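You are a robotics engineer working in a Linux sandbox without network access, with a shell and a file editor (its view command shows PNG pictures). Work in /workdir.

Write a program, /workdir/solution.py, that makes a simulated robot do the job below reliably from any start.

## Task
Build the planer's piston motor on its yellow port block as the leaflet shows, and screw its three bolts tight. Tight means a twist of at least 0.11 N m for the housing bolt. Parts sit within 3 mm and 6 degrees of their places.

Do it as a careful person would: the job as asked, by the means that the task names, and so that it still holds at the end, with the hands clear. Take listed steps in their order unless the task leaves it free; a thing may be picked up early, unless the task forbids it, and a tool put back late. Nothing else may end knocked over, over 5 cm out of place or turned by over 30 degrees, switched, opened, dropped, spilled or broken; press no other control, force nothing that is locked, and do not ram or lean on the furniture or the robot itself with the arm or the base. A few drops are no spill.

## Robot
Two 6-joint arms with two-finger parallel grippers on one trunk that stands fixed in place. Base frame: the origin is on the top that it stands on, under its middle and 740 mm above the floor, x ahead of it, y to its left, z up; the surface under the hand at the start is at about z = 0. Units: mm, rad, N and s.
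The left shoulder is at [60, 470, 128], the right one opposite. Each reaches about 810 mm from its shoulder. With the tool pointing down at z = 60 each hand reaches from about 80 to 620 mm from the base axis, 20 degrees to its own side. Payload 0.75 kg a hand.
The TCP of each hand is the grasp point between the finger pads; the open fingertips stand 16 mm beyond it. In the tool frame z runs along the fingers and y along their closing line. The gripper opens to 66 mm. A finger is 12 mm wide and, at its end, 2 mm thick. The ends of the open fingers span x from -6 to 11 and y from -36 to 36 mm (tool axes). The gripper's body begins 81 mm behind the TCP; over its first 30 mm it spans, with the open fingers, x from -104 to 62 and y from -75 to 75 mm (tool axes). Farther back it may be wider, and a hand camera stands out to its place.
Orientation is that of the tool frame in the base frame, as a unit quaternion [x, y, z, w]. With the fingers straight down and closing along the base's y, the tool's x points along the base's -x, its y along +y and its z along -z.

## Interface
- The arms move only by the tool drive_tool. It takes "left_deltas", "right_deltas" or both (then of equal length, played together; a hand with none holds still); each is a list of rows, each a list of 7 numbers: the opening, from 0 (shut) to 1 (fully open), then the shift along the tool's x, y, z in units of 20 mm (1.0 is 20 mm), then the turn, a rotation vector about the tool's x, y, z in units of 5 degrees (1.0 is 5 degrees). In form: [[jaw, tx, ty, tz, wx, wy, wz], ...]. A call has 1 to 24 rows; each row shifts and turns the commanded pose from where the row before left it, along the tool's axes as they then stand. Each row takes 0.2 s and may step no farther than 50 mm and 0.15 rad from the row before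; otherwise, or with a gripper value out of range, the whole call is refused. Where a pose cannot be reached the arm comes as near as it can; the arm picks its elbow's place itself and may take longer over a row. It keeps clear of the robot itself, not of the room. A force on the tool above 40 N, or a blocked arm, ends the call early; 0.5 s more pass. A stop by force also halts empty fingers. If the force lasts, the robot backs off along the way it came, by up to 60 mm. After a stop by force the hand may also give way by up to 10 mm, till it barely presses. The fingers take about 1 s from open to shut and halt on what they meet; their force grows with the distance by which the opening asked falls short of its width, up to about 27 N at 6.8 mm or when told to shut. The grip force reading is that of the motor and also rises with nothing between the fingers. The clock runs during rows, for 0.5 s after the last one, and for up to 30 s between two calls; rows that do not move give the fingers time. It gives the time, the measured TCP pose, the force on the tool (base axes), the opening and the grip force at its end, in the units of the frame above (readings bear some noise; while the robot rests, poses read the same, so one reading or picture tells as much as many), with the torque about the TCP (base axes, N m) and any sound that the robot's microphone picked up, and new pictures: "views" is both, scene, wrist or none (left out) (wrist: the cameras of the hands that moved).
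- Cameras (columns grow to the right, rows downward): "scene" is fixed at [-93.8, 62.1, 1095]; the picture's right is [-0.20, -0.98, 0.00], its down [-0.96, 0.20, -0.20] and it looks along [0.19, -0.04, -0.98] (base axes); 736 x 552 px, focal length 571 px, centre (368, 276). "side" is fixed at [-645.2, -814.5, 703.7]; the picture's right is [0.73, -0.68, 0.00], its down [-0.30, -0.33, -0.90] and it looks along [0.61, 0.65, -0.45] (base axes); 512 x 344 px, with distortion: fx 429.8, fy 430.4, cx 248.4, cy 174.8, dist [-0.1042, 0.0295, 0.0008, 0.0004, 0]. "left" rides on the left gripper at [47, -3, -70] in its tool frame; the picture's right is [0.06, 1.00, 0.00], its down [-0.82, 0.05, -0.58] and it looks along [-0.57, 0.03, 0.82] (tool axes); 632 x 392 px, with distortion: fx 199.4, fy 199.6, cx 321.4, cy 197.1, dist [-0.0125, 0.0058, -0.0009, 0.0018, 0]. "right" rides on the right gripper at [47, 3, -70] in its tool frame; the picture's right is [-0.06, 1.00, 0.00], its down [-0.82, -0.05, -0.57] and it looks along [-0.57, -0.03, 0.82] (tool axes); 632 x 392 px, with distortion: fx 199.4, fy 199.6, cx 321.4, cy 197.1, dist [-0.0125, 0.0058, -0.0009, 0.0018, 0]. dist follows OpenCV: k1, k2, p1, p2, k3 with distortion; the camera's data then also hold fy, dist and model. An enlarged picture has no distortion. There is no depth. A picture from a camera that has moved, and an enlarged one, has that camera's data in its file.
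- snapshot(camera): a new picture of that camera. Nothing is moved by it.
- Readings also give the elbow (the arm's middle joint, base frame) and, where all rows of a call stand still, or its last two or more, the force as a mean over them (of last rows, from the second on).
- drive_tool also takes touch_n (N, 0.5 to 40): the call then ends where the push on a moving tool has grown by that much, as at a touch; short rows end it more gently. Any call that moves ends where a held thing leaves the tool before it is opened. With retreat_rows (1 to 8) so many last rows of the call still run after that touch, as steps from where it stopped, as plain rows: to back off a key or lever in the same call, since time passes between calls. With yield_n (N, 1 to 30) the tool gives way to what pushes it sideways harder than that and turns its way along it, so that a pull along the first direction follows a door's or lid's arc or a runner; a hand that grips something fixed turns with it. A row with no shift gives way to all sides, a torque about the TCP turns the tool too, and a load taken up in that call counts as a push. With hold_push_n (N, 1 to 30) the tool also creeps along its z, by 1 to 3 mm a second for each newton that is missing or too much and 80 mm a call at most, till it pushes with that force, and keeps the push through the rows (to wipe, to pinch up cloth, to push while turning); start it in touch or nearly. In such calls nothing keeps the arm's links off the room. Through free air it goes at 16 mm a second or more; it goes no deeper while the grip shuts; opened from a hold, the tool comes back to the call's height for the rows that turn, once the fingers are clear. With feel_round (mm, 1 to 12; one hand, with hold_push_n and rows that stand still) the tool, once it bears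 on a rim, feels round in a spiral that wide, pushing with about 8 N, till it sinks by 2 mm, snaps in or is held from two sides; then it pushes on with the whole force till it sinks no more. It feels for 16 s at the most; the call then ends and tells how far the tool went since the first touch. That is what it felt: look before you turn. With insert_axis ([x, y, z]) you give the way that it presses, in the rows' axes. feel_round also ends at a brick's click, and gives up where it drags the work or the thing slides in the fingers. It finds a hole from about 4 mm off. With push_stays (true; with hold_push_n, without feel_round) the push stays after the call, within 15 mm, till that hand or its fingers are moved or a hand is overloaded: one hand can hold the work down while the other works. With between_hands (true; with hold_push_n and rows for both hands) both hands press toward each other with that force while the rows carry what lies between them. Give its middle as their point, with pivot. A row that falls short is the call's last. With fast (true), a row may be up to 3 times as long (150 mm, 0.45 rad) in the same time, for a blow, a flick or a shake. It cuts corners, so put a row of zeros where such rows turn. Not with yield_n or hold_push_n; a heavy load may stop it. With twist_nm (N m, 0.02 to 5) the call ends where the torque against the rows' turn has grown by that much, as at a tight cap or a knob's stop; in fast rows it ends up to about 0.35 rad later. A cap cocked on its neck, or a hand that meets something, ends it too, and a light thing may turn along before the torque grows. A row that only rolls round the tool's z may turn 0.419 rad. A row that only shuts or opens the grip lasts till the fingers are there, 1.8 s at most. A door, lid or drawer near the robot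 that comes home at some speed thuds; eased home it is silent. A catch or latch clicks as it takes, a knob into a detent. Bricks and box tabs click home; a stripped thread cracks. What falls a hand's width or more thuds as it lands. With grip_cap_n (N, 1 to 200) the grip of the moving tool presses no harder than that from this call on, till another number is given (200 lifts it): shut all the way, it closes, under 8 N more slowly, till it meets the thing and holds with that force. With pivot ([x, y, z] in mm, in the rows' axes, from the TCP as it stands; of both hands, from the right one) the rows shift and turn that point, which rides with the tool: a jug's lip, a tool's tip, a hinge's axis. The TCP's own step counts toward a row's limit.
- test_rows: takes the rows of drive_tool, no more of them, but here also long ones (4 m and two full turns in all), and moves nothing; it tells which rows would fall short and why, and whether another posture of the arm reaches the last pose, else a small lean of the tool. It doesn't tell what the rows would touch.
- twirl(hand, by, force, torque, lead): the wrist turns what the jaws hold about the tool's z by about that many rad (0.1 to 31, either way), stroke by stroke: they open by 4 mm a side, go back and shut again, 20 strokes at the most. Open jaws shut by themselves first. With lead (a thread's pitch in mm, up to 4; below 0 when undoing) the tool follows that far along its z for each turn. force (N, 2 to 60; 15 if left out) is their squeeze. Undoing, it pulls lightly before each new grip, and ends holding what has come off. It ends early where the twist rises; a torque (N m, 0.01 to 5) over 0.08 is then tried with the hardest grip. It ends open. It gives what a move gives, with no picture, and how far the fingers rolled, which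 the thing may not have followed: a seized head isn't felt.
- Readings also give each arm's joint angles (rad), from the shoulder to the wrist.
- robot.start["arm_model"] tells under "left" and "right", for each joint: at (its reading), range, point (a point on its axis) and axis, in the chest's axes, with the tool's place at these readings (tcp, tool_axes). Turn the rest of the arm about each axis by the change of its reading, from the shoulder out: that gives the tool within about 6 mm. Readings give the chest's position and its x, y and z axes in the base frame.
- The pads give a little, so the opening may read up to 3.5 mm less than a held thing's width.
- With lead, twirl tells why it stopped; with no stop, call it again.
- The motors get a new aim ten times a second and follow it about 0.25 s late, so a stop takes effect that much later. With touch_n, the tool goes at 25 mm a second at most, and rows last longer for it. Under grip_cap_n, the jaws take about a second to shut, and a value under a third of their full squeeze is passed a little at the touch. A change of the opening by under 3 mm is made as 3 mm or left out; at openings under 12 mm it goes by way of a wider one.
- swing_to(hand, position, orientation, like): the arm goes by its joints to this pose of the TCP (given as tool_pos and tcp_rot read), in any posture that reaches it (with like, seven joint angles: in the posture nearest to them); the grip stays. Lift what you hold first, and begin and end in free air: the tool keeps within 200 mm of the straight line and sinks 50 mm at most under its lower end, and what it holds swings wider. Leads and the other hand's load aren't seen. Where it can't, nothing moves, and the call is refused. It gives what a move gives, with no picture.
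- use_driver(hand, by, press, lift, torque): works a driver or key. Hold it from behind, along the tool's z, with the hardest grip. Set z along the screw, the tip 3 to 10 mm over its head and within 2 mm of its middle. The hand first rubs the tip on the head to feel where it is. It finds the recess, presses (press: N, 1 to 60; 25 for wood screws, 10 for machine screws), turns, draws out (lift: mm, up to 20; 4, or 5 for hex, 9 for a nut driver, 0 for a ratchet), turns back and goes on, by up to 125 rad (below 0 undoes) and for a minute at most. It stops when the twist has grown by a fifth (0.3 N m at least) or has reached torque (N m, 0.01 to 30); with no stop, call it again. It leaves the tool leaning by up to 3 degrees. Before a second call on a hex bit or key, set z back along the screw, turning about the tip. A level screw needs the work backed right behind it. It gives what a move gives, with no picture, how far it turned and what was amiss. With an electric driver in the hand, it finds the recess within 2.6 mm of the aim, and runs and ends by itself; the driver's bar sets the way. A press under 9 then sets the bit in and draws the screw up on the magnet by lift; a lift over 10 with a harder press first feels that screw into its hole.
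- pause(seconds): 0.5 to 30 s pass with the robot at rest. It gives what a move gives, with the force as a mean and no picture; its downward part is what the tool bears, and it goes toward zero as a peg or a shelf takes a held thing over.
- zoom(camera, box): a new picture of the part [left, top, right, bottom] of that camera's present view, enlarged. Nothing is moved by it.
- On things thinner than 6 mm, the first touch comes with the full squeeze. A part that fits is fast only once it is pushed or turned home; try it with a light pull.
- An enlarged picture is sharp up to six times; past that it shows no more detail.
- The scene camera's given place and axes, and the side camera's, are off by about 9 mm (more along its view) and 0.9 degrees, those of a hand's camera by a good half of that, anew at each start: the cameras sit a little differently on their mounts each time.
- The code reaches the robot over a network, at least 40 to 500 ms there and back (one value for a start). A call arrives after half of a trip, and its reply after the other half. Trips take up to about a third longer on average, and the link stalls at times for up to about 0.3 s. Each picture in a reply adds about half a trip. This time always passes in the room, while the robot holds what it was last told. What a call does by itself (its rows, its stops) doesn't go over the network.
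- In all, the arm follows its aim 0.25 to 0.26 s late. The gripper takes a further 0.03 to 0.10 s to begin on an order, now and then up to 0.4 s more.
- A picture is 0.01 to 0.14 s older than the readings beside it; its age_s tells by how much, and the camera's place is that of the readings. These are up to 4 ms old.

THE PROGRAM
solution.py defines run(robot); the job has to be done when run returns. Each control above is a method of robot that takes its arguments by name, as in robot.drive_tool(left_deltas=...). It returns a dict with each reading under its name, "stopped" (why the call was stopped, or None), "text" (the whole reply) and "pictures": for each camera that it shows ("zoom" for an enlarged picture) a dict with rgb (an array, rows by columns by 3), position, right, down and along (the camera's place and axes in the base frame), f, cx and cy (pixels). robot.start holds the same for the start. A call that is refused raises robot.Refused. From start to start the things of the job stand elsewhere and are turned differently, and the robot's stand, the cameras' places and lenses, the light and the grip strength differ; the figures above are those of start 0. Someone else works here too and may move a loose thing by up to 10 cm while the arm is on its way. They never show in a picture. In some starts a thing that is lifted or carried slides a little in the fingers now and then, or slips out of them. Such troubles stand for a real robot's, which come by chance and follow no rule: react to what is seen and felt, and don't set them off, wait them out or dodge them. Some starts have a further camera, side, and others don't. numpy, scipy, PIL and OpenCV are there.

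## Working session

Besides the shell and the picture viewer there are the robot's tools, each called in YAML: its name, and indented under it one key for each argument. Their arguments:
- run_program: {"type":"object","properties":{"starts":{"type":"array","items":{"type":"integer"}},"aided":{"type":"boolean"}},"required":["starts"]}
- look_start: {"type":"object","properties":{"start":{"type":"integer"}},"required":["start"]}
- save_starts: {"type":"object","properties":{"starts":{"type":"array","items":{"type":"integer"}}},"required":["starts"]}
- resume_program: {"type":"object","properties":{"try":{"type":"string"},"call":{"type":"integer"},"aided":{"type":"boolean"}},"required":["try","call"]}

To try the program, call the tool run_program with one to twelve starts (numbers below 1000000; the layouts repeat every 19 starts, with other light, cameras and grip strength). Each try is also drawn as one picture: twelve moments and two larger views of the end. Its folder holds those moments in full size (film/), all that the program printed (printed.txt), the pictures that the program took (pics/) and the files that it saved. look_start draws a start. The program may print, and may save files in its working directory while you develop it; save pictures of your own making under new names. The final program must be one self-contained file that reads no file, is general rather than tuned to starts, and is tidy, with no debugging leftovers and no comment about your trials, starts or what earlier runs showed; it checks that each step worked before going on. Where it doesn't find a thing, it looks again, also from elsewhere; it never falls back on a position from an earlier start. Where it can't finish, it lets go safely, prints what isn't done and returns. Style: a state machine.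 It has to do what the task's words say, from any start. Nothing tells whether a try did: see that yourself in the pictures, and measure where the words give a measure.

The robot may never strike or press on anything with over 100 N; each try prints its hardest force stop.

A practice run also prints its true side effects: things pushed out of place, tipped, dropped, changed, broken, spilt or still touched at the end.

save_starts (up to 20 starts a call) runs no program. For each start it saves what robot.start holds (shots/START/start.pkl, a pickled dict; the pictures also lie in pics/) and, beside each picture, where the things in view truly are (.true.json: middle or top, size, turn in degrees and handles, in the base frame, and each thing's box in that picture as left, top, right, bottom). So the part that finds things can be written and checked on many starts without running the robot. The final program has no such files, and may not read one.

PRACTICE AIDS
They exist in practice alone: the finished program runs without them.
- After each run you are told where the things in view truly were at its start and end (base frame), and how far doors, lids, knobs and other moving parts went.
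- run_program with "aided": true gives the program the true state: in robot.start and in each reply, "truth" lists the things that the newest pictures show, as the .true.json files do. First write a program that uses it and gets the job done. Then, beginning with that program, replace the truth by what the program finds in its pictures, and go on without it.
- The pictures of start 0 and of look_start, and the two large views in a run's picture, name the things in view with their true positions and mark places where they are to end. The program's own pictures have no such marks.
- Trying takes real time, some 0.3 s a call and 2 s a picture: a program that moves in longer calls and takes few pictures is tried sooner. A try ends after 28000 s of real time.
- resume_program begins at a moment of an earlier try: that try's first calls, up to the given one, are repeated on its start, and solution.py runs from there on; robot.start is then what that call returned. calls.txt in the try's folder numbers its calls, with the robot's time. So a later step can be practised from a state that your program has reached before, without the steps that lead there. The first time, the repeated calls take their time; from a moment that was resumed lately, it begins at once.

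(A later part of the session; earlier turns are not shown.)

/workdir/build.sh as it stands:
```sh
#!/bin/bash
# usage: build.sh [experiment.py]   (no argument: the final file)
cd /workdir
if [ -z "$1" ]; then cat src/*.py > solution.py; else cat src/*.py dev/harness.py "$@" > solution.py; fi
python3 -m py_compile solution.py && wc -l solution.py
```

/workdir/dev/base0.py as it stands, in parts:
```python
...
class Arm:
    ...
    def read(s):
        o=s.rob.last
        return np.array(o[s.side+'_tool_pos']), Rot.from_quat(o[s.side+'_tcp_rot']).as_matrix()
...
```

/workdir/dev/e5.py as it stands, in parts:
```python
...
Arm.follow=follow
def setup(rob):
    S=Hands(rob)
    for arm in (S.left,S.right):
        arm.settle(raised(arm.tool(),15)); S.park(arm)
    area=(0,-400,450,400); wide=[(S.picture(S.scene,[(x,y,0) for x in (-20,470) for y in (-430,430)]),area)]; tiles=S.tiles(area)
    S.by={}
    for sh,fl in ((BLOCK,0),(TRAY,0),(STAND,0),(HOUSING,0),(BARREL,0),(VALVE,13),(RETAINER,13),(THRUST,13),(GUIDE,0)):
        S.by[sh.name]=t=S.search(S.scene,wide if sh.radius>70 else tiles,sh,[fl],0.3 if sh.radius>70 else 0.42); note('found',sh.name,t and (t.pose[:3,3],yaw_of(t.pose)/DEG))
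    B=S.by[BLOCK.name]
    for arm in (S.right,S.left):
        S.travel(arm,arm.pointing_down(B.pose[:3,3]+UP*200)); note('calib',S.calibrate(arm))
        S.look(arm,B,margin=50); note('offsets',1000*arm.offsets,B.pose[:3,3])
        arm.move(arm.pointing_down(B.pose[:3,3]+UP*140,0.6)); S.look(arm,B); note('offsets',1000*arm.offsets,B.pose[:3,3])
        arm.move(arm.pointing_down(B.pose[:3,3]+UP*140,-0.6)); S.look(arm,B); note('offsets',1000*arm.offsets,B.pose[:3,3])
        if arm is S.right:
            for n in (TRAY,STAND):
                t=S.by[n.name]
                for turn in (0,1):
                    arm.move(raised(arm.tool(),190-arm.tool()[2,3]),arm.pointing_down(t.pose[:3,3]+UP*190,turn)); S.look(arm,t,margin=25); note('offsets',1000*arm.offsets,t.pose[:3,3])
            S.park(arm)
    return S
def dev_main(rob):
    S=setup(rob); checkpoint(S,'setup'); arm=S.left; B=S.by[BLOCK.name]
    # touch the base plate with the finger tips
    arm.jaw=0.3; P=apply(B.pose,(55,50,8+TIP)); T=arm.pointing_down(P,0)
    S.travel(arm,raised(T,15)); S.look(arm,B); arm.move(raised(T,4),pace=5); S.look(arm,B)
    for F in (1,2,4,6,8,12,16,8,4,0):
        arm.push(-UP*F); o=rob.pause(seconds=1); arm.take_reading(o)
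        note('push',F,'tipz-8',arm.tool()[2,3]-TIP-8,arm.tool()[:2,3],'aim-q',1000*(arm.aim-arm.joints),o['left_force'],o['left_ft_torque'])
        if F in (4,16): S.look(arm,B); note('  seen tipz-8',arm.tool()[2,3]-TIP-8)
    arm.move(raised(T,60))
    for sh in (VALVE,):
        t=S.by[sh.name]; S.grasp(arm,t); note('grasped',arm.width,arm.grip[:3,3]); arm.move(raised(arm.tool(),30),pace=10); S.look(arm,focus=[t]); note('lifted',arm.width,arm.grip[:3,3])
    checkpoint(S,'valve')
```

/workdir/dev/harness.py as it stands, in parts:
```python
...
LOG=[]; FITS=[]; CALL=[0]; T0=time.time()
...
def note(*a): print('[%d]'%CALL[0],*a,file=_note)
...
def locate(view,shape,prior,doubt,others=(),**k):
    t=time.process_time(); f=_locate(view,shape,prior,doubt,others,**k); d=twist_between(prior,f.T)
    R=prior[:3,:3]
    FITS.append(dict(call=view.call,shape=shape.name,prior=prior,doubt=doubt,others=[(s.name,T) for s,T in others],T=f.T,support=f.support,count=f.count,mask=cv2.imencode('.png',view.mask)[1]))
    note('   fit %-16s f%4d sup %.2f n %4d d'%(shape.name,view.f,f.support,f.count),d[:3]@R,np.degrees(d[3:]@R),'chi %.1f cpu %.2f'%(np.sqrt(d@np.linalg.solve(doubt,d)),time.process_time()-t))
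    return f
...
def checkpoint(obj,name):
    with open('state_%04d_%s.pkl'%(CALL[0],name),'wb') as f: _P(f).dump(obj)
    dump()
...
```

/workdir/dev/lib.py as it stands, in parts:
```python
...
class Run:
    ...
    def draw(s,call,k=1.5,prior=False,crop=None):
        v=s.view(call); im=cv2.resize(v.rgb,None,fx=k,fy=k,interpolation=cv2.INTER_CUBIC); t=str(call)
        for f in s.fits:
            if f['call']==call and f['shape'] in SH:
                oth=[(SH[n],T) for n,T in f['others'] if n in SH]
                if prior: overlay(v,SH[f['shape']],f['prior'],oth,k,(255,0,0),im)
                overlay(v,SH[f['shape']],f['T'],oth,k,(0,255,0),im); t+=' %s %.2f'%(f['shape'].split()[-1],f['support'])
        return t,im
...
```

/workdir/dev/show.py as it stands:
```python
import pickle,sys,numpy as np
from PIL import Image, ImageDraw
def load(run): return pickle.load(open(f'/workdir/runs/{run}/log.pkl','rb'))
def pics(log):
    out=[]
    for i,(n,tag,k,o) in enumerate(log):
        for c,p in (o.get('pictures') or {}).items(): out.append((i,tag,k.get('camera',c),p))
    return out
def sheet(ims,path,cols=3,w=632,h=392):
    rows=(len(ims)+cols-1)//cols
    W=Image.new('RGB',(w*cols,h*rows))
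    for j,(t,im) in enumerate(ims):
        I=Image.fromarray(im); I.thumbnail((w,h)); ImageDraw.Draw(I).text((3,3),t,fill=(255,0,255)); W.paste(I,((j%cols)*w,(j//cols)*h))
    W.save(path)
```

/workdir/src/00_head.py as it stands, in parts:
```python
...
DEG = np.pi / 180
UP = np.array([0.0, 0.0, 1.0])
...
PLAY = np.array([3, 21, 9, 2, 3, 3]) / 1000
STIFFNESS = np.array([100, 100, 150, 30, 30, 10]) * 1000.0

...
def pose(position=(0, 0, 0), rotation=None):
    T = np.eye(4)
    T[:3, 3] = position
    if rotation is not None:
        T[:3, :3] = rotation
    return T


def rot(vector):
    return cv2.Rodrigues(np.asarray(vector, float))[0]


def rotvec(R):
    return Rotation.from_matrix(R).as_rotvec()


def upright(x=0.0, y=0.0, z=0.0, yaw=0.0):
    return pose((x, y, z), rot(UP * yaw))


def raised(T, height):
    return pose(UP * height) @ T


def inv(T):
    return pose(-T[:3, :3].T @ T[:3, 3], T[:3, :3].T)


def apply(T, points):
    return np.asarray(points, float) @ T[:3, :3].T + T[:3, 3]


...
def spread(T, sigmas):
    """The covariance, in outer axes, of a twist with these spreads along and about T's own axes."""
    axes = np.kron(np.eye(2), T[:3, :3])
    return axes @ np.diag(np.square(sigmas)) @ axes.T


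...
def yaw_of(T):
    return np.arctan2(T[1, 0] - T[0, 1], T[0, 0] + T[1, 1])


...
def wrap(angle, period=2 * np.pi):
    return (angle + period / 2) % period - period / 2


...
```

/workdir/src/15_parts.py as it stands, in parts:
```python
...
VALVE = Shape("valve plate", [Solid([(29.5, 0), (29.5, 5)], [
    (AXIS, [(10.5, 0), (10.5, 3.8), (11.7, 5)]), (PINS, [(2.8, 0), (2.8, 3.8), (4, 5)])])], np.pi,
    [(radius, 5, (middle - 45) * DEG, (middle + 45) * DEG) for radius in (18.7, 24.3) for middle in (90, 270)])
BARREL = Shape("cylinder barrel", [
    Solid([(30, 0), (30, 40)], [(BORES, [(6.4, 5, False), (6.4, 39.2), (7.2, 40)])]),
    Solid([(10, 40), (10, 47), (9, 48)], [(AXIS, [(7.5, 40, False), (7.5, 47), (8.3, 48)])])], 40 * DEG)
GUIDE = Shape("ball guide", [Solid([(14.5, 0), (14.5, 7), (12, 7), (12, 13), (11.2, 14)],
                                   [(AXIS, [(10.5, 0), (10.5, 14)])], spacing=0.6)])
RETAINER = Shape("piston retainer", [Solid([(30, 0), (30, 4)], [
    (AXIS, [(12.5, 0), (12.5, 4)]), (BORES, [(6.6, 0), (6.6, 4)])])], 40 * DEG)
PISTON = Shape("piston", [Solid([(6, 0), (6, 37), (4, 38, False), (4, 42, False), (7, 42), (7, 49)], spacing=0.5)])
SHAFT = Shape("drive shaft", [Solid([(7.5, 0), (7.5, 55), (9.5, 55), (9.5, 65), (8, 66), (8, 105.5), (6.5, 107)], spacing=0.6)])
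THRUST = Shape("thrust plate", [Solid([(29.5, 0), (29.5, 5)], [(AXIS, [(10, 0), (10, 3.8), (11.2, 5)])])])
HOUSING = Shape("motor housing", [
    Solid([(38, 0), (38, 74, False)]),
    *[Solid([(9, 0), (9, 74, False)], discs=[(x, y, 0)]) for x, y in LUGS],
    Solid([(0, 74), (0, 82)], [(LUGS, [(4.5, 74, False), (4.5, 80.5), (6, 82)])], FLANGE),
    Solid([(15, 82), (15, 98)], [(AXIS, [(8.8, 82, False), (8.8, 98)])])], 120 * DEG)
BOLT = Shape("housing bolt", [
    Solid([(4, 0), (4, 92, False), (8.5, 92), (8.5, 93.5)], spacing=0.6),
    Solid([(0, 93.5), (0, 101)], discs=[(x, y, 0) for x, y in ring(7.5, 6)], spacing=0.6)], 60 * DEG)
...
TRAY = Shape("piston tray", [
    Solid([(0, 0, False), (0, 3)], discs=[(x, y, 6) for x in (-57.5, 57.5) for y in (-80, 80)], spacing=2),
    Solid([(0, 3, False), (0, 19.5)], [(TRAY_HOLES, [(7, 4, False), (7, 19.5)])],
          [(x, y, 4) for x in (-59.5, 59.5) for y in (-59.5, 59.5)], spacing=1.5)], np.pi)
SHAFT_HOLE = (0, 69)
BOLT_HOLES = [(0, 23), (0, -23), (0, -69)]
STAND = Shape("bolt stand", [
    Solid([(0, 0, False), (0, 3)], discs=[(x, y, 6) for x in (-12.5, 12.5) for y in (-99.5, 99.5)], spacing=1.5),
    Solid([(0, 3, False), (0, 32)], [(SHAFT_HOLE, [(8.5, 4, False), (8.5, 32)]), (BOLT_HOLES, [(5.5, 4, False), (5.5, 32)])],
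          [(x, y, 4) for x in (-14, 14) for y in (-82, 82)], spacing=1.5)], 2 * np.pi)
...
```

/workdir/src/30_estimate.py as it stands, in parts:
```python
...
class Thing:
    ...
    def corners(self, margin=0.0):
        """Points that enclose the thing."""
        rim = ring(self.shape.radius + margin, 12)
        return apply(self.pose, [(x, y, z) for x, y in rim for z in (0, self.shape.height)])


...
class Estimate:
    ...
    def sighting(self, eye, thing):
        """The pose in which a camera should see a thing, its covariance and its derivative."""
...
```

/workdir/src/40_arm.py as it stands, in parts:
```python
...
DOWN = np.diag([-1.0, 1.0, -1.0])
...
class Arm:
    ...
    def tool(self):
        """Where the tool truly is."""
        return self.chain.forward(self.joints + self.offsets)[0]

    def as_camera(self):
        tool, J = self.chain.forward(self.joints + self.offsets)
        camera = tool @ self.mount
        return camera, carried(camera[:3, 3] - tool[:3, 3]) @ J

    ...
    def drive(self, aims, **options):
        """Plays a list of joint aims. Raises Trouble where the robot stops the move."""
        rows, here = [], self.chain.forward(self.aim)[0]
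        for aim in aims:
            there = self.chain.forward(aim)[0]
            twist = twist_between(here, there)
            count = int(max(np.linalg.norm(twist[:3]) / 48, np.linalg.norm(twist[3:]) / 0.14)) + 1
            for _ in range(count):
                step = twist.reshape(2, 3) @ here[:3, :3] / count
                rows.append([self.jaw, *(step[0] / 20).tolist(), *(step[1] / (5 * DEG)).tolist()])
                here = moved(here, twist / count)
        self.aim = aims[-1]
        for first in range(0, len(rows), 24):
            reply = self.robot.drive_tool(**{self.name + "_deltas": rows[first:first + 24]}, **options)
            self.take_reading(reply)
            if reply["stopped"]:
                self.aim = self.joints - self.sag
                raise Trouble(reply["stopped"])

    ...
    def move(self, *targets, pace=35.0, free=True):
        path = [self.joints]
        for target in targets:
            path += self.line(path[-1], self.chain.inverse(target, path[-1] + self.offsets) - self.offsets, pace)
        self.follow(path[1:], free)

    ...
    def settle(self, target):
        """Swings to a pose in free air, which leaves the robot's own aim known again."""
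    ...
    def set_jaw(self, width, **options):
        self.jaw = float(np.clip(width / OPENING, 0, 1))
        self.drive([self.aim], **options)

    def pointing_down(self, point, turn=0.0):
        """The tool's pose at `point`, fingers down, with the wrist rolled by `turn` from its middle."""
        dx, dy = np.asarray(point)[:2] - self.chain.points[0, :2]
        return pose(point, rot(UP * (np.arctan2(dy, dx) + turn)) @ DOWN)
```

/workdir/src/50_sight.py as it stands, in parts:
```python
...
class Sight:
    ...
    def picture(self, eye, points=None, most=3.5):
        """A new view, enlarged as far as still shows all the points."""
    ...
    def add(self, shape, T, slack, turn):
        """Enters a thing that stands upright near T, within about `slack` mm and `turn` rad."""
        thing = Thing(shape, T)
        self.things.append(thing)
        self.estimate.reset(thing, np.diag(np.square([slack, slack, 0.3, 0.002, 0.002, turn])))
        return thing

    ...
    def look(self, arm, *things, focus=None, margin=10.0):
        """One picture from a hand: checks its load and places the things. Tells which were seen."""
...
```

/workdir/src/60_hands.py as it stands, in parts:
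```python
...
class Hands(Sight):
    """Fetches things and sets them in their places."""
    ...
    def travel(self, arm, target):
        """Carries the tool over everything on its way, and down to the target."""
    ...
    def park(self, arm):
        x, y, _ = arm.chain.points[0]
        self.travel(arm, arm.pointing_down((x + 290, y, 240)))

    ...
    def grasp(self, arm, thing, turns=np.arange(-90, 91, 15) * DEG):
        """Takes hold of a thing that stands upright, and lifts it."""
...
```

```bash
cd /workdir; sed -i 's/STIFFNESS = np.array(\[100, 100, 150, 30, 30, 10\])/STIFFNESS = np.array([100, 240, 220, 30, 40, 10])/' src/00_head.py
python3 - <<'EOF'
p='/workdir/src/40_arm.py'
s=open(p).read()
s=s.replace("                self.aim = self.joints - self.sag\n                raise","                self.aim = self.joints\n                raise")
open(p,'w').write(s)
s=open('/workdir/dev/e5.py').read()
a=s.index('def dev_main'); b=s.index('def setup')
open('/workdir/dev/harness.py','a').write(s[:b]+"START=int(os.getcwd().split('start')[-1].split('_')[0])\n")
open('/workdir/dev/setup5.py','w').write(s[b:a])
EOF
cat > dev/e6.py <<'EOF'
def show(S,arm,t):
    other=S.right if arm is S.left else S.left; sg=1 if arm is S.left else -1
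    hang=arm.grip[2,3]; mid=np.array([235,sg*10,250.]); home=other.tool()
    arm.move(raised(arm.tool(),200-arm.tool()[2,3]),arm.pointing_down(mid+UP*(hang-min(t.shape.height/2,35))))
    S.look(arm,focus=[t]); c=apply(t.pose,UP*t.shape.height/2); note('shown',t.shape.name,arm.grip[:3,3],arm.width)
    for pitch in (70,88,112):
        R=other.pointing_down(c)[:3,:3]@rot([0,-pitch*DEG,0])
        if (R[:,2]@(c-other.chain.points[0]))<0 : R=other.pointing_down(c)[:3,:3]@rot([0,pitch*DEG,0])
        T=pose(c-R@[15,0,75+t.shape.radius],R)
        other.move(*([raised(T@pose((0,0,-30)),40)] if pitch==70 else []),T)
        v=S.picture(other,t.corners(10),6); Tc,doubt,_=S.estimate.sighting(other,t)
        locate(v,t.shape,inv(other.as_camera()[0])@t.pose,spread(Tc,[4,4,4,.02,.02,.03]))
    R=other.pointing_down(c)[:3,:3]; other.move(raised(T@pose((0,0,-30)),60)); other.move(home)
def dev_main(rob):
    S=setup(rob); checkpoint(S,'setup')
    tray,stand=S.by[TRAY.name],S.by[STAND.name]
    todo={0:[VALVE,BARREL,GUIDE],1:[RETAINER,THRUST,HOUSING],2:[PISTON],3:[SHAFT],4:[BOLT]}[START]
    for sh in todo:
        arm=S.left
        if START>1:
            arm=S.right; S.park(S.left)
            base,xy={PISTON:(tray,(0,0)),SHAFT:(stand,SHAFT_HOLE),BOLT:(stand,BOLT_HOLES[1])}[sh]
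            t=S.add(sh,base.pose@upright(*xy,4),1.5,1.0)
            if sh is BOLT:
                S.travel(arm,arm.pointing_down(apply(t.pose,UP*170))); S.look(arm,stand,t)
                turns=wrap(yaw_of(t.pose)-yaw_of(arm.pointing_down(t.pose[:3,3])@pose(rotation=DOWN)),60*DEG)+np.array([0.0])
        else: t=S.by[sh.name]
        S.grasp(arm,t,*([turns] if sh is BOLT else [])); note('grasped',arm.width,arm.grip[:3,3],rotvec(arm.grip[:3,:3]@DOWN)/DEG); T=arm.tool()
        arm.move(raised(T,40),pace=8); S.look(arm,focus=[t]); note('lifted',arm.width,arm.grip[:3,3],rotvec(arm.grip[:3,:3]@DOWN)/DEG)
        show(S,arm,t)
        if START<2:
            arm.move(raised(T,150),raised(T,20)); arm.move(raised(T,-1),pace=5,free=False); arm.load=None; arm.set_jaw(66); arm.move(raised(T,60),pace=15)
        checkpoint(S,'shown')
EOF
./build.sh dev/setup5.py dev/e6.py
```

```text
1104 solution.py
```

run_program:
  starts: [0,1,2,3,4]

```text
start 0: the program ran to its end; ended at 286 s after 123 calls; force stops 0; side effects: motor guide is still touched; picture: runs/008_start0/film.png
truly, at the start (base frame, mm): valve plate middle [75.0, 145.0, 16.0], turned -70.0 degrees; cylinder barrel middle [175.0, 179.0, 24.0], turned -86.0 degrees; ball guide middle [295.0, 129.0, 7.0], turned -108.0 degrees; piston retainer middle [75.0, 235.0, 15.0], turned -90.0 degrees; motor piston middle [59.0, -169.0, 29.0], turned -90.0 degrees; motor piston middle [59.0, -215.0, 29.0], turned -90.0 degrees; motor piston middle [59.0, -261.0, 29.0], turned -90.0 degrees; motor piston middle [105.0, -169.0, 29.0], turned -90.0 degrees; motor piston middle [105.0, -215.0, 29.0], turned -90.0 degrees; motor piston middle [105.0, -261.0, 29.0], turned -90.0 degrees; motor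 piston middle [151.0, -169.0, 29.0], turned -90.0 degrees; motor piston middle [151.0, -215.0, 29.0], turned -90.0 degrees; motor piston middle [151.0, -261.0, 29.0], turned -90.0 degrees; drive shaft middle [250.0, -166.0, 58.0], turned -90.0 degrees; thrust plate middle [75.0, 325.0, 16.0], turned -90.0 degrees; motor housing middle [210.0, 320.0, 49.0], turned -80.0 degrees
truly, at the end (base frame, mm): valve plate middle [75.0, 144.0, 16.0], turned -70.0 degrees; cylinder barrel middle [175.0, 179.0, 24.0], turned -86.0 degrees; ball guide middle [295.0, 129.0, 7.0], turned -108.0 degrees; piston retainer middle [75.0, 235.0, 15.0], turned -90.0 degrees; motor piston middle [59.0, -169.0, 29.0], turned -90.0 degrees; motor piston middle [59.0, -215.0, 29.0], turned -90.0 degrees; motor piston middle [59.0, -261.0, 29.0], turned -90.0 degrees; motor piston middle [105.0, -169.0, 29.0], turned -90.0 degrees; motor piston middle [105.0, -215.0, 29.0], turned -90.0 degrees; motor piston middle [105.0, -261.0, 29.0], turned -90.0 degrees; motor piston middle [151.0, -169.0, 29.0], turned -90.0 degrees; motor piston middle [151.0, -215.0, 29.0], turned -90.0 degrees; motor piston middle [151.0, -261.0, 29.0], turned -90.0 degrees; drive shaft middle [250.0, -166.0, 58.0], turned -90.0 degrees; thrust plate middle [75.0, 325.0, 16.0], turned -90.0 degrees; motor housing middle [210.0, 320.0, 49.0], turned -80.0 degrees
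Traceback (most recent call last):
  File "solution.py", line 1042, in run
    try: dev_main(rob)
         ~~~~~~~~^^^^^
  File "solution.py", line 1099, in dev_main
    S.grasp(arm,t,*([turns] if sh is BOLT else [])); note('grasped',arm.width,arm.grip[:3,3],rotvec(arm.grip[:3,:3]@DOWN)/DEG); T=arm.tool()
    ~~~~~~~^^^^^^^^^^^^^^^^^^^^^^^^^^^^^^^^^^^^^^^^
  File "solution.py", line 980, in grasp
    raise Trouble("the fingers missed the %s" % thing.shape.name)
<run_path>.Trouble: the fingers missed the ball guide
calls 123 wall 303 cpu 62

start 1: the program ran to its end; ended at 234 s after 113 calls; force stops 0; side effects: motor housing is still touched; picture: runs/008_start1/film.png
truly, at the start (base frame, mm): valve plate middle [75.0, 145.0, 16.0], turned -70.0 degrees; cylinder barrel middle [180.0, 167.0, 24.0], turned -102.0 degrees; ball guide middle [262.0, 170.0, 7.0], turned -65.0 degrees; piston retainer middle [75.0, 235.0, 15.0], turned -90.0 degrees; motor piston middle [59.0, -169.0, 29.0], turned -90.0 degrees; motor piston middle [59.0, -215.0, 29.0], turned -90.0 degrees; motor piston middle [59.0, -261.0, 29.0], turned -90.0 degrees; motor piston middle [105.0, -169.0, 29.0], turned -90.0 degrees; motor piston middle [105.0, -215.0, 29.0], turned -90.0 degrees; motor piston middle [105.0, -261.0, 29.0], turned -90.0 degrees; motor piston middle [151.0, -169.0, 29.0], turned -90.0 degrees; motor piston middle [151.0, -215.0, 29.0], turned -90.0 degrees; motor piston middle [151.0, -261.0, 29.0], turned -90.0 degrees; drive shaft middle [250.0, -166.0, 58.0], turned -90.0 degrees; thrust plate middle [75.0, 325.0, 16.0], turned -90.0 degrees; motor housing middle [226.0, 285.0, 49.0], turned -89.0 degrees
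truly, at the end (base frame, mm): valve plate middle [75.0, 145.0, 16.0], turned -70.0 degrees; cylinder barrel middle [180.0, 167.0, 24.0], turned -102.0 degrees; ball guide middle [262.0, 170.0, 7.0], turned -65.0 degrees; piston retainer middle [76.0, 234.0, 15.0], turned -90.0 degrees; motor piston middle [59.0, -169.0, 29.0], turned -90.0 degrees; motor piston middle [59.0, -215.0, 29.0], turned -90.0 degrees; motor piston middle [59.0, -261.0, 29.0], turned -90.0 degrees; motor piston middle [105.0, -169.0, 29.0], turned -90.0 degrees; motor piston middle [105.0, -215.0, 29.0], turned -90.0 degrees; motor piston middle [105.0, -261.0, 29.0], turned -90.0 degrees; motor piston middle [151.0, -169.0, 29.0], turned -90.0 degrees; motor piston middle [151.0, -215.0, 29.0], turned -90.0 degrees; motor piston middle [151.0, -261.0, 29.0], turned -90.0 degrees; drive shaft middle [250.0, -166.0, 58.0], turned -90.0 degrees; thrust plate middle [76.0, 323.0, 16.0], turned -93.0 degrees; motor housing middle [226.0, 286.0, 84.0], turned -89.0 degrees
Traceback (most recent call last):
  File "solution.py", line 1101, in dev_main
    show(S,arm,t)
    ~~~~^^^^^^^^^
  File "solution.py", line 1075, in show
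    arm.move(raised(arm.tool(),200-arm.tool()[2,3]),arm.pointing_down(mid+UP*(hang-min(t.shape.height/2,35))))
    ~~~~~~~~^^^^^^^^^^^^^^^^^^^^^^^^^^^^^^^^^^^^^^^^^^^^^^^^^^^^^^^^^^^^^^^^^^^^^^^^^^^^^^^^^^^^^^^^^^^^^^^^^^
  File "solution.py", line 722, in move
    path += self.line(path[-1], self.chain.inverse(target, path[-1] + self.offsets) - self.offsets, pace)
                                ~~~~~~~~~~~~~~~~~~^^^^^^^^^^^^^^^^^^^^^^^^^^^^^^^^^
  File "solution.py", line 626, in inverse
    raise Trouble("a pose is out of reach")
<run_path>.Trouble: a pose is out of reach
calls 113 wall 290 cpu 62

start 2: the program ran to its end; ended at 120 s after 51 calls; force stops 0; side effects: motor piston is still touched; picture: runs/008_start2/film.png
truly, at the start (base frame, mm): valve plate middle [75.0, 145.0, 16.0], turned -70.0 degrees; cylinder barrel middle [161.0, 146.0, 24.0], turned -96.0 degrees; ball guide middle [236.0, 163.0, 7.0], turned -112.0 degrees; piston retainer middle [75.0, 235.0, 15.0], turned -90.0 degrees; motor piston middle [59.0, -169.0, 29.0], turned -90.0 degrees; motor piston middle [59.0, -215.0, 29.0], turned -90.0 degrees; motor piston middle [59.0, -261.0, 29.0], turned -90.0 degrees; motor piston middle [105.0, -169.0, 29.0], turned -90.0 degrees; motor piston middle [105.0, -215.0, 29.0], turned -90.0 degrees; motor piston middle [105.0, -261.0, 29.0], turned -90.0 degrees; motor piston middle [151.0, -169.0, 29.0], turned -90.0 degrees; motor piston middle [151.0, -215.0, 29.0], turned -90.0 degrees; motor piston middle [151.0, -261.0, 29.0], turned -90.0 degrees; drive shaft middle [250.0, -166.0, 58.0], turned -90.0 degrees; thrust plate middle [75.0, 325.0, 16.0], turned -90.0 degrees; motor housing middle [286.0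, 265.0, 49.0], turned -102.0 degrees
truly, at the end (base frame, mm): valve plate middle [75.0, 145.0, 16.0], turned -70.0 degrees; cylinder barrel middle [161.0, 146.0, 24.0], turned -96.0 degrees; ball guide middle [236.0, 163.0, 7.0], turned -112.0 degrees; piston retainer middle [75.0, 235.0, 15.0], turned -90.0 degrees; motor piston middle [59.0, -169.0, 29.0], turned -90.0 degrees; motor piston middle [59.0, -215.0, 29.0], turned -90.0 degrees; motor piston middle [59.0, -261.0, 29.0], turned -90.0 degrees; motor piston middle [105.0, -169.0, 29.0], turned -90.0 degrees; motor piston middle [106.0, -214.0, 68.0], turned -91.0 degrees; motor piston middle [105.0, -261.0, 29.0], turned -90.0 degrees; motor piston middle [151.0, -169.0, 29.0], turned -90.0 degrees; motor piston middle [151.0, -215.0, 29.0], turned -90.0 degrees; motor piston middle [151.0, -261.0, 29.0], turned -90.0 degrees; drive shaft middle [250.0, -166.0, 58.0], turned -90.0 degrees; thrust plate middle [75.0, 325.0, 16.0], turned -90.0 degrees; motor housing middle [286.0, 265.0, 49.0], turned -102.0 degrees
Traceback (most recent call last):
  File "solution.py", line 1101, in dev_main
    show(S,arm,t)
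    ~~~~^^^^^^^^^
  File "solution.py", line 1075, in show
    arm.move(raised(arm.tool(),200-arm.tool()[2,3]),arm.pointing_down(mid+UP*(hang-min(t.shape.height/2,35))))
    ~~~~~~~~^^^^^^^^^^^^^^^^^^^^^^^^^^^^^^^^^^^^^^^^^^^^^^^^^^^^^^^^^^^^^^^^^^^^^^^^^^^^^^^^^^^^^^^^^^^^^^^^^^
  File "solution.py", line 722, in move
    path += self.line(path[-1], self.chain.inverse(target, path[-1] + self.offsets) - self.offsets, pace)
                                ~~~~~~~~~~~~~~~~~~^^^^^^^^^^^^^^^^^^^^^^^^^^^^^^^^^
  File "solution.py", line 626, in inverse
    raise Trouble("a pose is out of reach")
<run_path>.Trouble: a pose is out of reach
calls 51 wall 194 cpu 57

start 3: the program ran to its end; ended at 152 s after 56 calls; force stops 0; side effects: motor shaft is still touched; picture: runs/008_start3/film.png
truly, at the start (base frame, mm): valve plate middle [75.0, 145.0, 16.0], turned -70.0 degrees; cylinder barrel middle [174.0, 146.0, 24.0], turned -76.0 degrees; ball guide middle [307.0, 158.0, 7.0], turned -117.0 degrees; piston retainer middle [75.0, 235.0, 15.0], turned -90.0 degrees; motor piston middle [59.0, -169.0, 29.0], turned -90.0 degrees; motor piston middle [59.0, -215.0, 29.0], turned -90.0 degrees; motor piston middle [59.0, -261.0, 29.0], turned -90.0 degrees; motor piston middle [105.0, -169.0, 29.0], turned -90.0 degrees; motor piston middle [105.0, -215.0, 29.0], turned -90.0 degrees; motor piston middle [105.0, -261.0, 29.0], turned -90.0 degrees; motor piston middle [151.0, -169.0, 29.0], turned -90.0 degrees; motor piston middle [151.0, -215.0, 29.0], turned -90.0 degrees; motor piston middle [151.0, -261.0, 29.0], turned -90.0 degrees; drive shaft middle [250.0, -166.0, 58.0], turned -90.0 degrees; thrust plate middle [75.0, 325.0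, 16.0], turned -90.0 degrees; motor housing middle [290.0, 276.0, 49.0], turned -80.0 degrees
truly, at the end (base frame, mm): valve plate middle [75.0, 145.0, 16.0], turned -70.0 degrees; cylinder barrel middle [174.0, 146.0, 24.0], turned -76.0 degrees; ball guide middle [307.0, 158.0, 7.0], turned -117.0 degrees; piston retainer middle [75.0, 235.0, 15.0], turned -90.0 degrees; motor piston middle [59.0, -169.0, 29.0], turned -90.0 degrees; motor piston middle [59.0, -215.0, 29.0], turned -90.0 degrees; motor piston middle [59.0, -261.0, 29.0], turned -90.0 degrees; motor piston middle [105.0, -169.0, 29.0], turned -90.0 degrees; motor piston middle [105.0, -215.0, 29.0], turned -90.0 degrees; motor piston middle [105.0, -261.0, 29.0], turned -90.0 degrees; motor piston middle [151.0, -169.0, 29.0], turned -90.0 degrees; motor piston middle [151.0, -215.0, 29.0], turned -90.0 degrees; motor piston middle [151.0, -261.0, 29.0], turned -90.0 degrees; drive shaft middle [251.0, -167.0, 95.0], turned -90.0 degrees; thrust plate middle [75.0, 325.0, 16.0], turned -90.0 degrees; motor housing middle [290.0, 276.0, 49.0], turned -80.0 degrees
Traceback (most recent call last):
  File "solution.py", line 1101, in dev_main
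    show(S,arm,t)
    ~~~~^^^^^^^^^
  File "solution.py", line 1075, in show
    arm.move(raised(arm.tool(),200-arm.tool()[2,3]),arm.pointing_down(mid+UP*(hang-min(t.shape.height/2,35))))
    ~~~~~~~~^^^^^^^^^^^^^^^^^^^^^^^^^^^^^^^^^^^^^^^^^^^^^^^^^^^^^^^^^^^^^^^^^^^^^^^^^^^^^^^^^^^^^^^^^^^^^^^^^^
  File "solution.py", line 722, in move
    path += self.line(path[-1], self.chain.inverse(target, path[-1] + self.offsets) - self.offsets, pace)
                                ~~~~~~~~~~~~~~~~~~^^^^^^^^^^^^^^^^^^^^^^^^^^^^^^^^^
  File "solution.py", line 626, in inverse
    raise Trouble("a pose is out of reach")
<run_path>.Trouble: a pose is out of reach
calls 56 wall 210 cpu 59

start 4: the program ran to its end; ended at 139 s after 58 calls; force stops 0; side effects: motor bolt is still touched; picture: runs/008_start4/film.png
truly, at the start (base frame, mm): valve plate middle [75.0, 145.0, 16.0], turned -70.0 degrees; cylinder barrel middle [165.0, 177.0, 24.0], turned -84.0 degrees; ball guide middle [237.0, 138.0, 7.0], turned -82.0 degrees; piston retainer middle [75.0, 235.0, 15.0], turned -90.0 degrees; motor piston middle [59.0, -169.0, 29.0], turned -90.0 degrees; motor piston middle [59.0, -215.0, 29.0], turned -90.0 degrees; motor piston middle [59.0, -261.0, 29.0], turned -90.0 degrees; motor piston middle [105.0, -169.0, 29.0], turned -90.0 degrees; motor piston middle [105.0, -215.0, 29.0], turned -90.0 degrees; motor piston middle [105.0, -261.0, 29.0], turned -90.0 degrees; motor piston middle [151.0, -169.0, 29.0], turned -90.0 degrees; motor piston middle [151.0, -215.0, 29.0], turned -90.0 degrees; motor piston middle [151.0, -261.0, 29.0], turned -90.0 degrees; drive shaft middle [250.0, -166.0, 58.0], turned -90.0 degrees; thrust plate middle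 [75.0, 325.0, 16.0], turned -90.0 degrees; motor housing middle [255.0, 313.0, 49.0], turned -98.0 degrees
truly, at the end (base frame, mm): valve plate middle [75.0, 145.0, 16.0], turned -70.0 degrees; cylinder barrel middle [165.0, 177.0, 24.0], turned -84.0 degrees; ball guide middle [237.0, 138.0, 7.0], turned -82.0 degrees; piston retainer middle [75.0, 235.0, 15.0], turned -90.0 degrees; motor piston middle [59.0, -169.0, 29.0], turned -90.0 degrees; motor piston middle [59.0, -215.0, 29.0], turned -90.0 degrees; motor piston middle [59.0, -261.0, 29.0], turned -90.0 degrees; motor piston middle [105.0, -169.0, 29.0], turned -90.0 degrees; motor piston middle [105.0, -215.0, 29.0], turned -90.0 degrees; motor piston middle [105.0, -261.0, 29.0], turned -90.0 degrees; motor piston middle [151.0, -169.0, 29.0], turned -90.0 degrees; motor piston middle [151.0, -215.0, 29.0], turned -90.0 degrees; motor piston middle [151.0, -261.0, 29.0], turned -90.0 degrees; drive shaft middle [250.0, -166.0, 58.0], turned -90.0 degrees; thrust plate middle [75.0, 325.0, 16.0], turned -90.0 degrees; motor housing middle [255.0, 313.0, 49.0], turned -98.0 degrees
Traceback (most recent call last):
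  File "solution.py", line 1101, in dev_main
    show(S,arm,t)
    ~~~~^^^^^^^^^
  File "solution.py", line 1075, in show
    arm.move(raised(arm.tool(),200-arm.tool()[2,3]),arm.pointing_down(mid+UP*(hang-min(t.shape.height/2,35))))
    ~~~~~~~~^^^^^^^^^^^^^^^^^^^^^^^^^^^^^^^^^^^^^^^^^^^^^^^^^^^^^^^^^^^^^^^^^^^^^^^^^^^^^^^^^^^^^^^^^^^^^^^^^^
  File "solution.py", line 722, in move
    path += self.line(path[-1], self.chain.inverse(target, path[-1] + self.offsets) - self.offsets, pace)
                                ~~~~~~~~~~~~~~~~~~^^^^^^^^^^^^^^^^^^^^^^^^^^^^^^^^^
  File "solution.py", line 626, in inverse
    raise Trouble("a pose is out of reach")
<run_path>.Trouble: a pose is out of reach
calls 58 wall 205 cpu 59
```

```bash
cd /workdir; awk -F'[][]' '$2>=36 && $2<=56' runs/008_start0/notes.txt | cut -c1-170; grep -hE "grasped|lifted|shown" runs/008_start*/notes.txt; grep -h "fit ball" runs/008_start0/notes.txt | tail -3; cd dev; cat > b8.py <<'EOF'
from lib import *
R=Run('008_start0'); print([e[4].get('left_grip_width') for e in R.log[-2:]])
ims=[]
for s in (0,1):
    R=Run('008_start%d'%s)
    z=[e[0] for e in R.log if e[1]=='zoom' and e[3]['camera']=='right' and e[0]>36]
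    ims+=[R.draw(c,1) for c in z]
sheet(ims,'/tmp/a.png',3)
EOF
python3 b8.py
```

```text
[36]   mv l n 10 dq [ 262 -496  929   -4 -430  597] miss [ -0.1 -13.7   3.7  -1.2   3.8  -3.2] mm [0.2 1.4 3.5] sag [-1 10  9  1  1 -1] play [ 3 20  4  1  5  4] 
[37]    fit valve plate      f 415 sup 0.60 n  672 d [-2.88 -3.11 -4.74] [ 0.18  0.   -0.22] chi 2.1 cpu 0.07
[38]   mv l n 4 dq [   5  105   45    2 -141   -5] miss [ 1.  10.2 -6.8  3.6 -0.7 -4.2] mm [-0.9 -1.8 -1.8] sag [ 0 18  3  4  1 -4] play [ 3 18  6  1  5  3] 
[39]    fit valve plate      f 518 sup 0.56 n  662 d [-0.66 -0.46  1.03] [-0.11  0.12 -0.21] chi 1.5 cpu 0.08
[40]   mv l n 1 dq [ 0  0  8 -3 -9  0] miss [-1.1 -0.9 -0.3 -2.8 -4.1  3. ] mm [ 0.8 -1.   0.4] sag [ 0 18  3  1 -2 -4] play [ 3 18  6  1  4  3] 
[41]   mv l n 1 dq [0 0 0 5 5 0] miss [-0.3 -0.9  0.9  2.2  3.9 -3. ] mm [-0.3  1.   0.1] sag [ 0 18  3  4  1 -4] play [ 3 18  6  1  3  3] 
[42]   mv l n 1 dq [ 0  0  0 -2 -5  0] miss [ 0.3 -0.3 -0.1 -0.1  3.5  2. ] mm [-0.1  0.6  0.1] sag [ 0 18  3  4  3 -4] play [ 3 18  6  1  4  3] 
[43]   mv l n 1 dq [ 0  0  0  0 -3  0] miss [ 0.2  0.2 -0.3 -4.9 -5.4  3. ] mm [ 0.7 -1.2  0. ] sag [ 0 18  3  4 -1 -4] play [ 3 18  6  1  3  3] 
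[44]   mv l n 1 dq [0 0 0 4 6 0] miss [-0.3 -0.9  0.5 -0.3  1.9 -2. ] mm [0.1 0.5 0.2] sag [ 0 18  3  3  1 -4] play [ 3 18  6  1  2  3] 
[45]   mv l n 2 dq [  2  17  12  -3 -33   1] miss [ 2.1 -6.1  2.7  0.5  3.1  1.4] mm [-0.8  1.   1.4] sag [ 1 14  5  4  3 -3] play [ 2 19  6  1  3  2] 
[46]    fit valve plate      f 536 sup 0.55 n  664 d [ 0.04 -0.13  0.29] [ 0.04  0.19 -0.07] chi 0.8 cpu 0.09
[47]   mv l n 1 dq [ 0  7  0 -5 -9  0] miss [-0.3  4.4 -0.9 -6.6 -3.7  7. ] mm [ 1.1 -0.6 -1.2] sag [ 1 17  5 -3  0 -3] play [ 2 18  6  1  2  2] 
[48]   mv l n 1 dq [ 0  0 -5  7 12  0] miss [-0.2 -0.9 -0.8 -0.3 -0.8 -2. ] mm [ 0.1 -0.6  0.5] sag [ 1 17  5 -3  0 -3] play [ 2 18  5  1  2  2] 
[49]   mv l n 1 dq [ 0  0  2  0 -1  0] miss [-0.3 -0.2 -1.8  3.9  2.2 -3. ] mm [-0.5 -0.3  0.5] sag [ 1 17  3 -3  1 -3] play [ 2 18  6  1  3  2] 
[50]   mv l n 1 dq [ 0  0  2 -3 -3  0] miss [-0.  -0.4 -1.9  2.8  2.8 -0. ] mm [-0.4 -0.2  0.6] sag [ 1 17  2 -1  3 -3] play [ 2 18  6  2  3  2] 
[51]   mv l n 1 dq [ 0  0  2 -3 -3  0] miss [-0.2  0.  -2.4  2.7  1.4  0. ] mm [-0.3 -0.6  0.5] sag [ 1 17  0  1  4 -3] play [ 2 18  7  2  4  2] 
[52]   mv l n 1 dq [ 0  0  2 -2 -1  0] miss [-2.7 -0.6  5.5 -1.1 -5.4 -2. ] mm [ 1.   1.1 -1.1] sag [ 1 17  4  0  0 -3] play [ 2 18  6  2  2  2] 
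[53]   mv l n 1 dq [ 0  0 -5  6  4  0] miss [-0.   0.9  3.6  0.  -3.6 -2. ] mm [-0.   0.8 -1.1] sag [ 1 17  7  0 -2 -3] play [ 2 18  6  2  3  2] 
[55]    fit valve plate      f 525 sup 0.54 n  623 d [0.09 0.37 0.25] [0.08 0.   0.2 ] chi 0.5 cpu 0.24
[55] grasped 58.4 [ 0.2  -0.02 17.03] [   0.37   -0.14 -107.  ]
[56]   mv l n 6 dq [  0 -81 -57   0 137   0] miss [3.  0.3 1.  1.5 5.1 3.2] mm [-1.3  1.4 -0.3] sag [ 1 17  8  0  2 -3] play [ 2 18  7  2  2  2] 
[55] grasped 58.4 [ 0.2  -0.02 17.03] [   0.37   -0.14 -107.  ]
[57] lifted 58.4 [ 0.53 -0.03 16.45] [  -0.21    0.52 -107.03]
[59] shown valve plate [ 0.69  0.   16.14] 58.4
[86] grasped 59.5 [ 1.8   0.09 42.27] [ -0.38   0.04 -71.6 ]
[88] lifted 59.5 [ 1.79  0.13 42.26] [ -0.39   0.   -71.61]
[90] shown cylinder barrel [ 1.79  0.14 42.29] 59.5
    S.grasp(arm,t,*([turns] if sh is BOLT else [])); note('grasped',arm.width,arm.grip[:3,3],rotvec(arm.grip[:3,:3]@DOWN)/DEG); T=arm.tool()
[49] grasped 59.2 [ 1.21  0.09 17.83] [ -0.05  -0.18 -85.78]
[51] lifted 59.2 [ 1.19  0.06 17.78] [  0.07  -0.3  -85.82]
[53] shown piston retainer [ 1.14  0.1  17.87] 59.2
[76] grasped 58.1 [ 1.68  0.06 18.01] [ -0.38   0.61 -84.94]
[78] lifted 58.1 [ 1.46  0.06 18.22] [ -0.55   1.02 -84.96]
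[81] shown thrust plate [ 1.76  0.06 17.83] 58.1
[111] grasped 30.6 [  1.86  -0.37 101.73] [  -0.28    0.2  -171.24]
[113] lifted 30.6 [  1.95  -0.45 101.61] [  -0.32    0.28 -171.29]
[49] grasped 12.5 [ 1.32  0.61 58.5 ] [-0.41  0.99 77.99]
[51] lifted 12.5 [ 0.52  0.5  58.71] [-0.9   0.28 77.99]
[54] grasped 15.1 [  1.51   1.88 107.85] [-0.38  1.62 71.05]
[56] lifted 15.1 [  0.84   1.42 108.1 ] [-0.34  1.16 70.99]
[56] grasped 12.0 [  0.39   0.   112.51] [-0.74 -1.28 60.05]
[58] lifted 12.0 [  1.03   0.14 112.15] [-0.65 -1.02 59.87]
[112]    fit ball guide       f 543 sup 0.46 n  723 d [ 0.13  1.62 -3.41] [ 0.57  0.27 -0.04] chi 0.4 cpu 0.06
[114]    fit ball guide       f 689 sup 0.28 n  690 d [ 0.64 -0.58  0.65] [-0.73 -0.08 -0.31] chi 1.7 cpu 0.08
[121]    fit ball guide       f 690 sup 0.32 n  679 d [ 0.12 -0.58 -0.04] [-0.54 -0.12 -1.09] chi 1.5 cpu 0.08
[36.0, 27.4]
```

View /tmp/a.png

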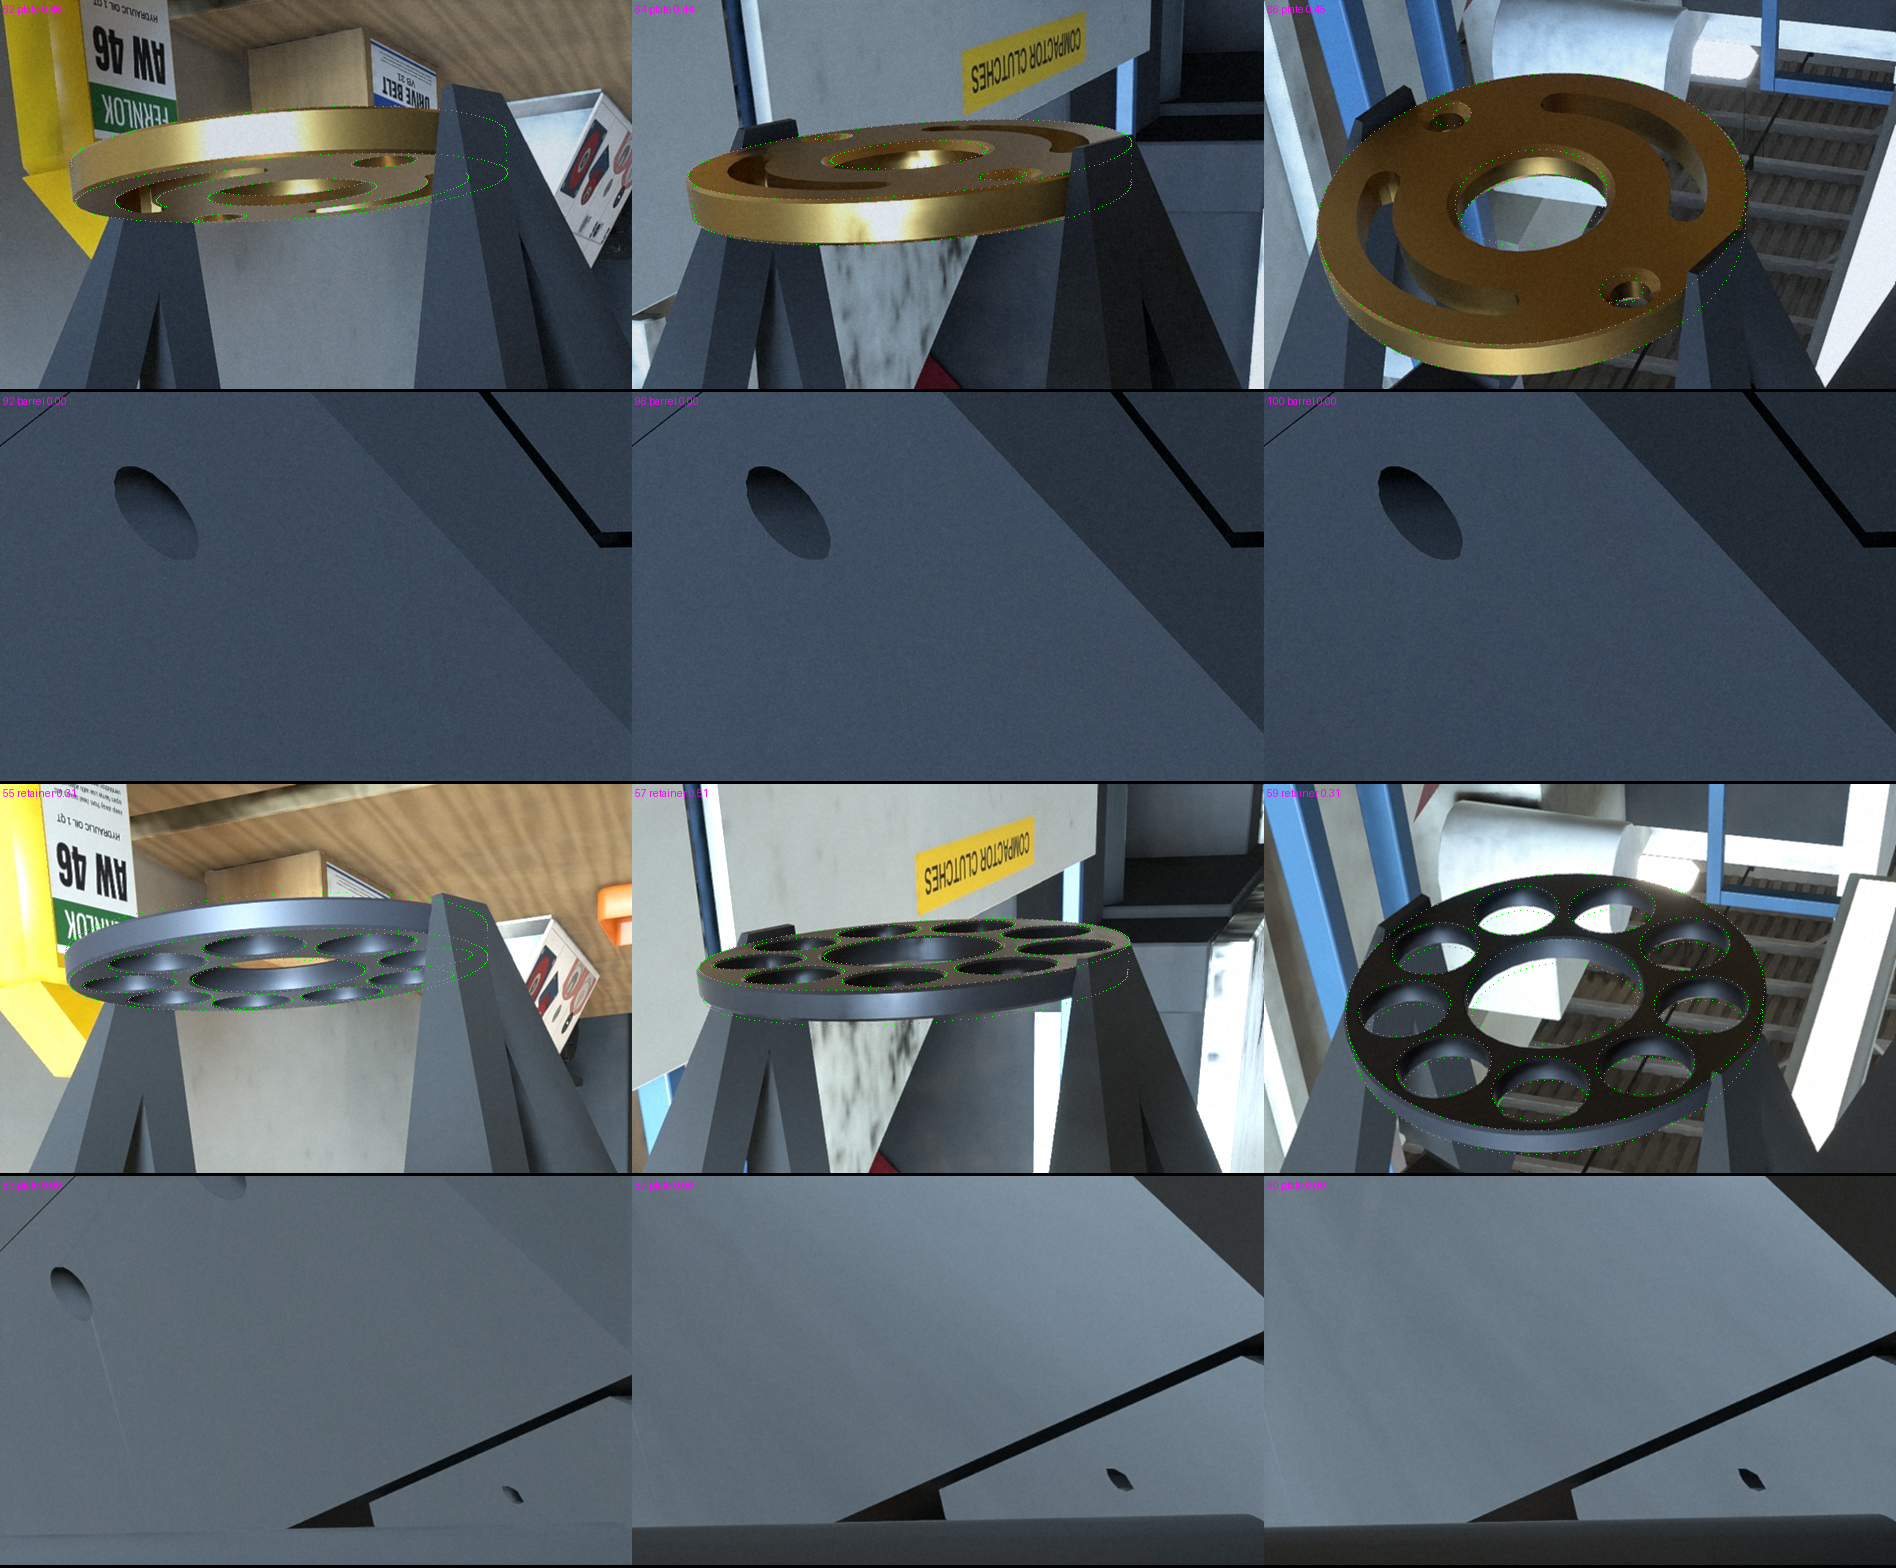

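```bash
cd /workdir; cat > dev/e7.py <<'EOF'
def dev_main(rob):
    S=Hands(rob); arm=S.left
    arm.settle(raised(arm.tool(),15)); arm.move(arm.pointing_down((300,300,230)),arm.pointing_down((210,0,200)),arm.pointing_down((210,0,130)))
    for j,st in ((3,1),(4,1),(0,0.7),(2,2.5),(5,1.5)):
        a0=arm.aim.copy()
        for k in list(range(1,15))+list(range(13,-1,-1)):
            rob.tag='j%d'%j; arm.drive([a0+np.eye(6)[j]*k*st/1000]); LOG[-1][4]['aim']=arm.aim; LOG[-1][4]['q']=arm.joints
EOF
./build.sh dev/e7.py; cd dev; python3 - <<'EOF'
from lib import *
R=Run('008_start0')
print([ (e[0],e[4]['right_joint angles']) for e in R.log if 'right_deltas' in e[3] and e[0]>58 and e[0]<97])
EOF
```

```text
1057 solution.py
[(60, [1.237, -0.51, 0.0, 2.105, -0.052, 0.361, 0.019]), (61, [1.239, -0.391, 0.0, 2.19, -0.059, 0.157, 0.03]), (63, [1.232, -0.342, 0.0, 2.475, -0.016, -0.499, -0.016]), (65, [1.244, 0.141, 0.0, 2.58, -0.037, -1.506, 0.007]), (67, [1.229, -0.138, 0.0, 2.635, -0.049, -1.288, 0.012]), (68, [0.34, -0.553, 0.0, 2.086, 3.06, -1.236, -3.065]), (69, [0.29, -0.494, 0.0, 2.032, 3.061, -1.306, -3.06]), (91, [1.278, -0.504, 0.0, 2.143, 2.813, -1.819, -2.56]), (93, [1.279, -0.494, 0.0, 2.142, 2.815, -1.826, -2.559]), (94, [1.396, -0.494, 0.0, 2.145, 2.719, -1.826, -2.238]), (95, [1.395, -0.494, 0.0, 2.145, 2.717, -1.826, -2.232])]
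```

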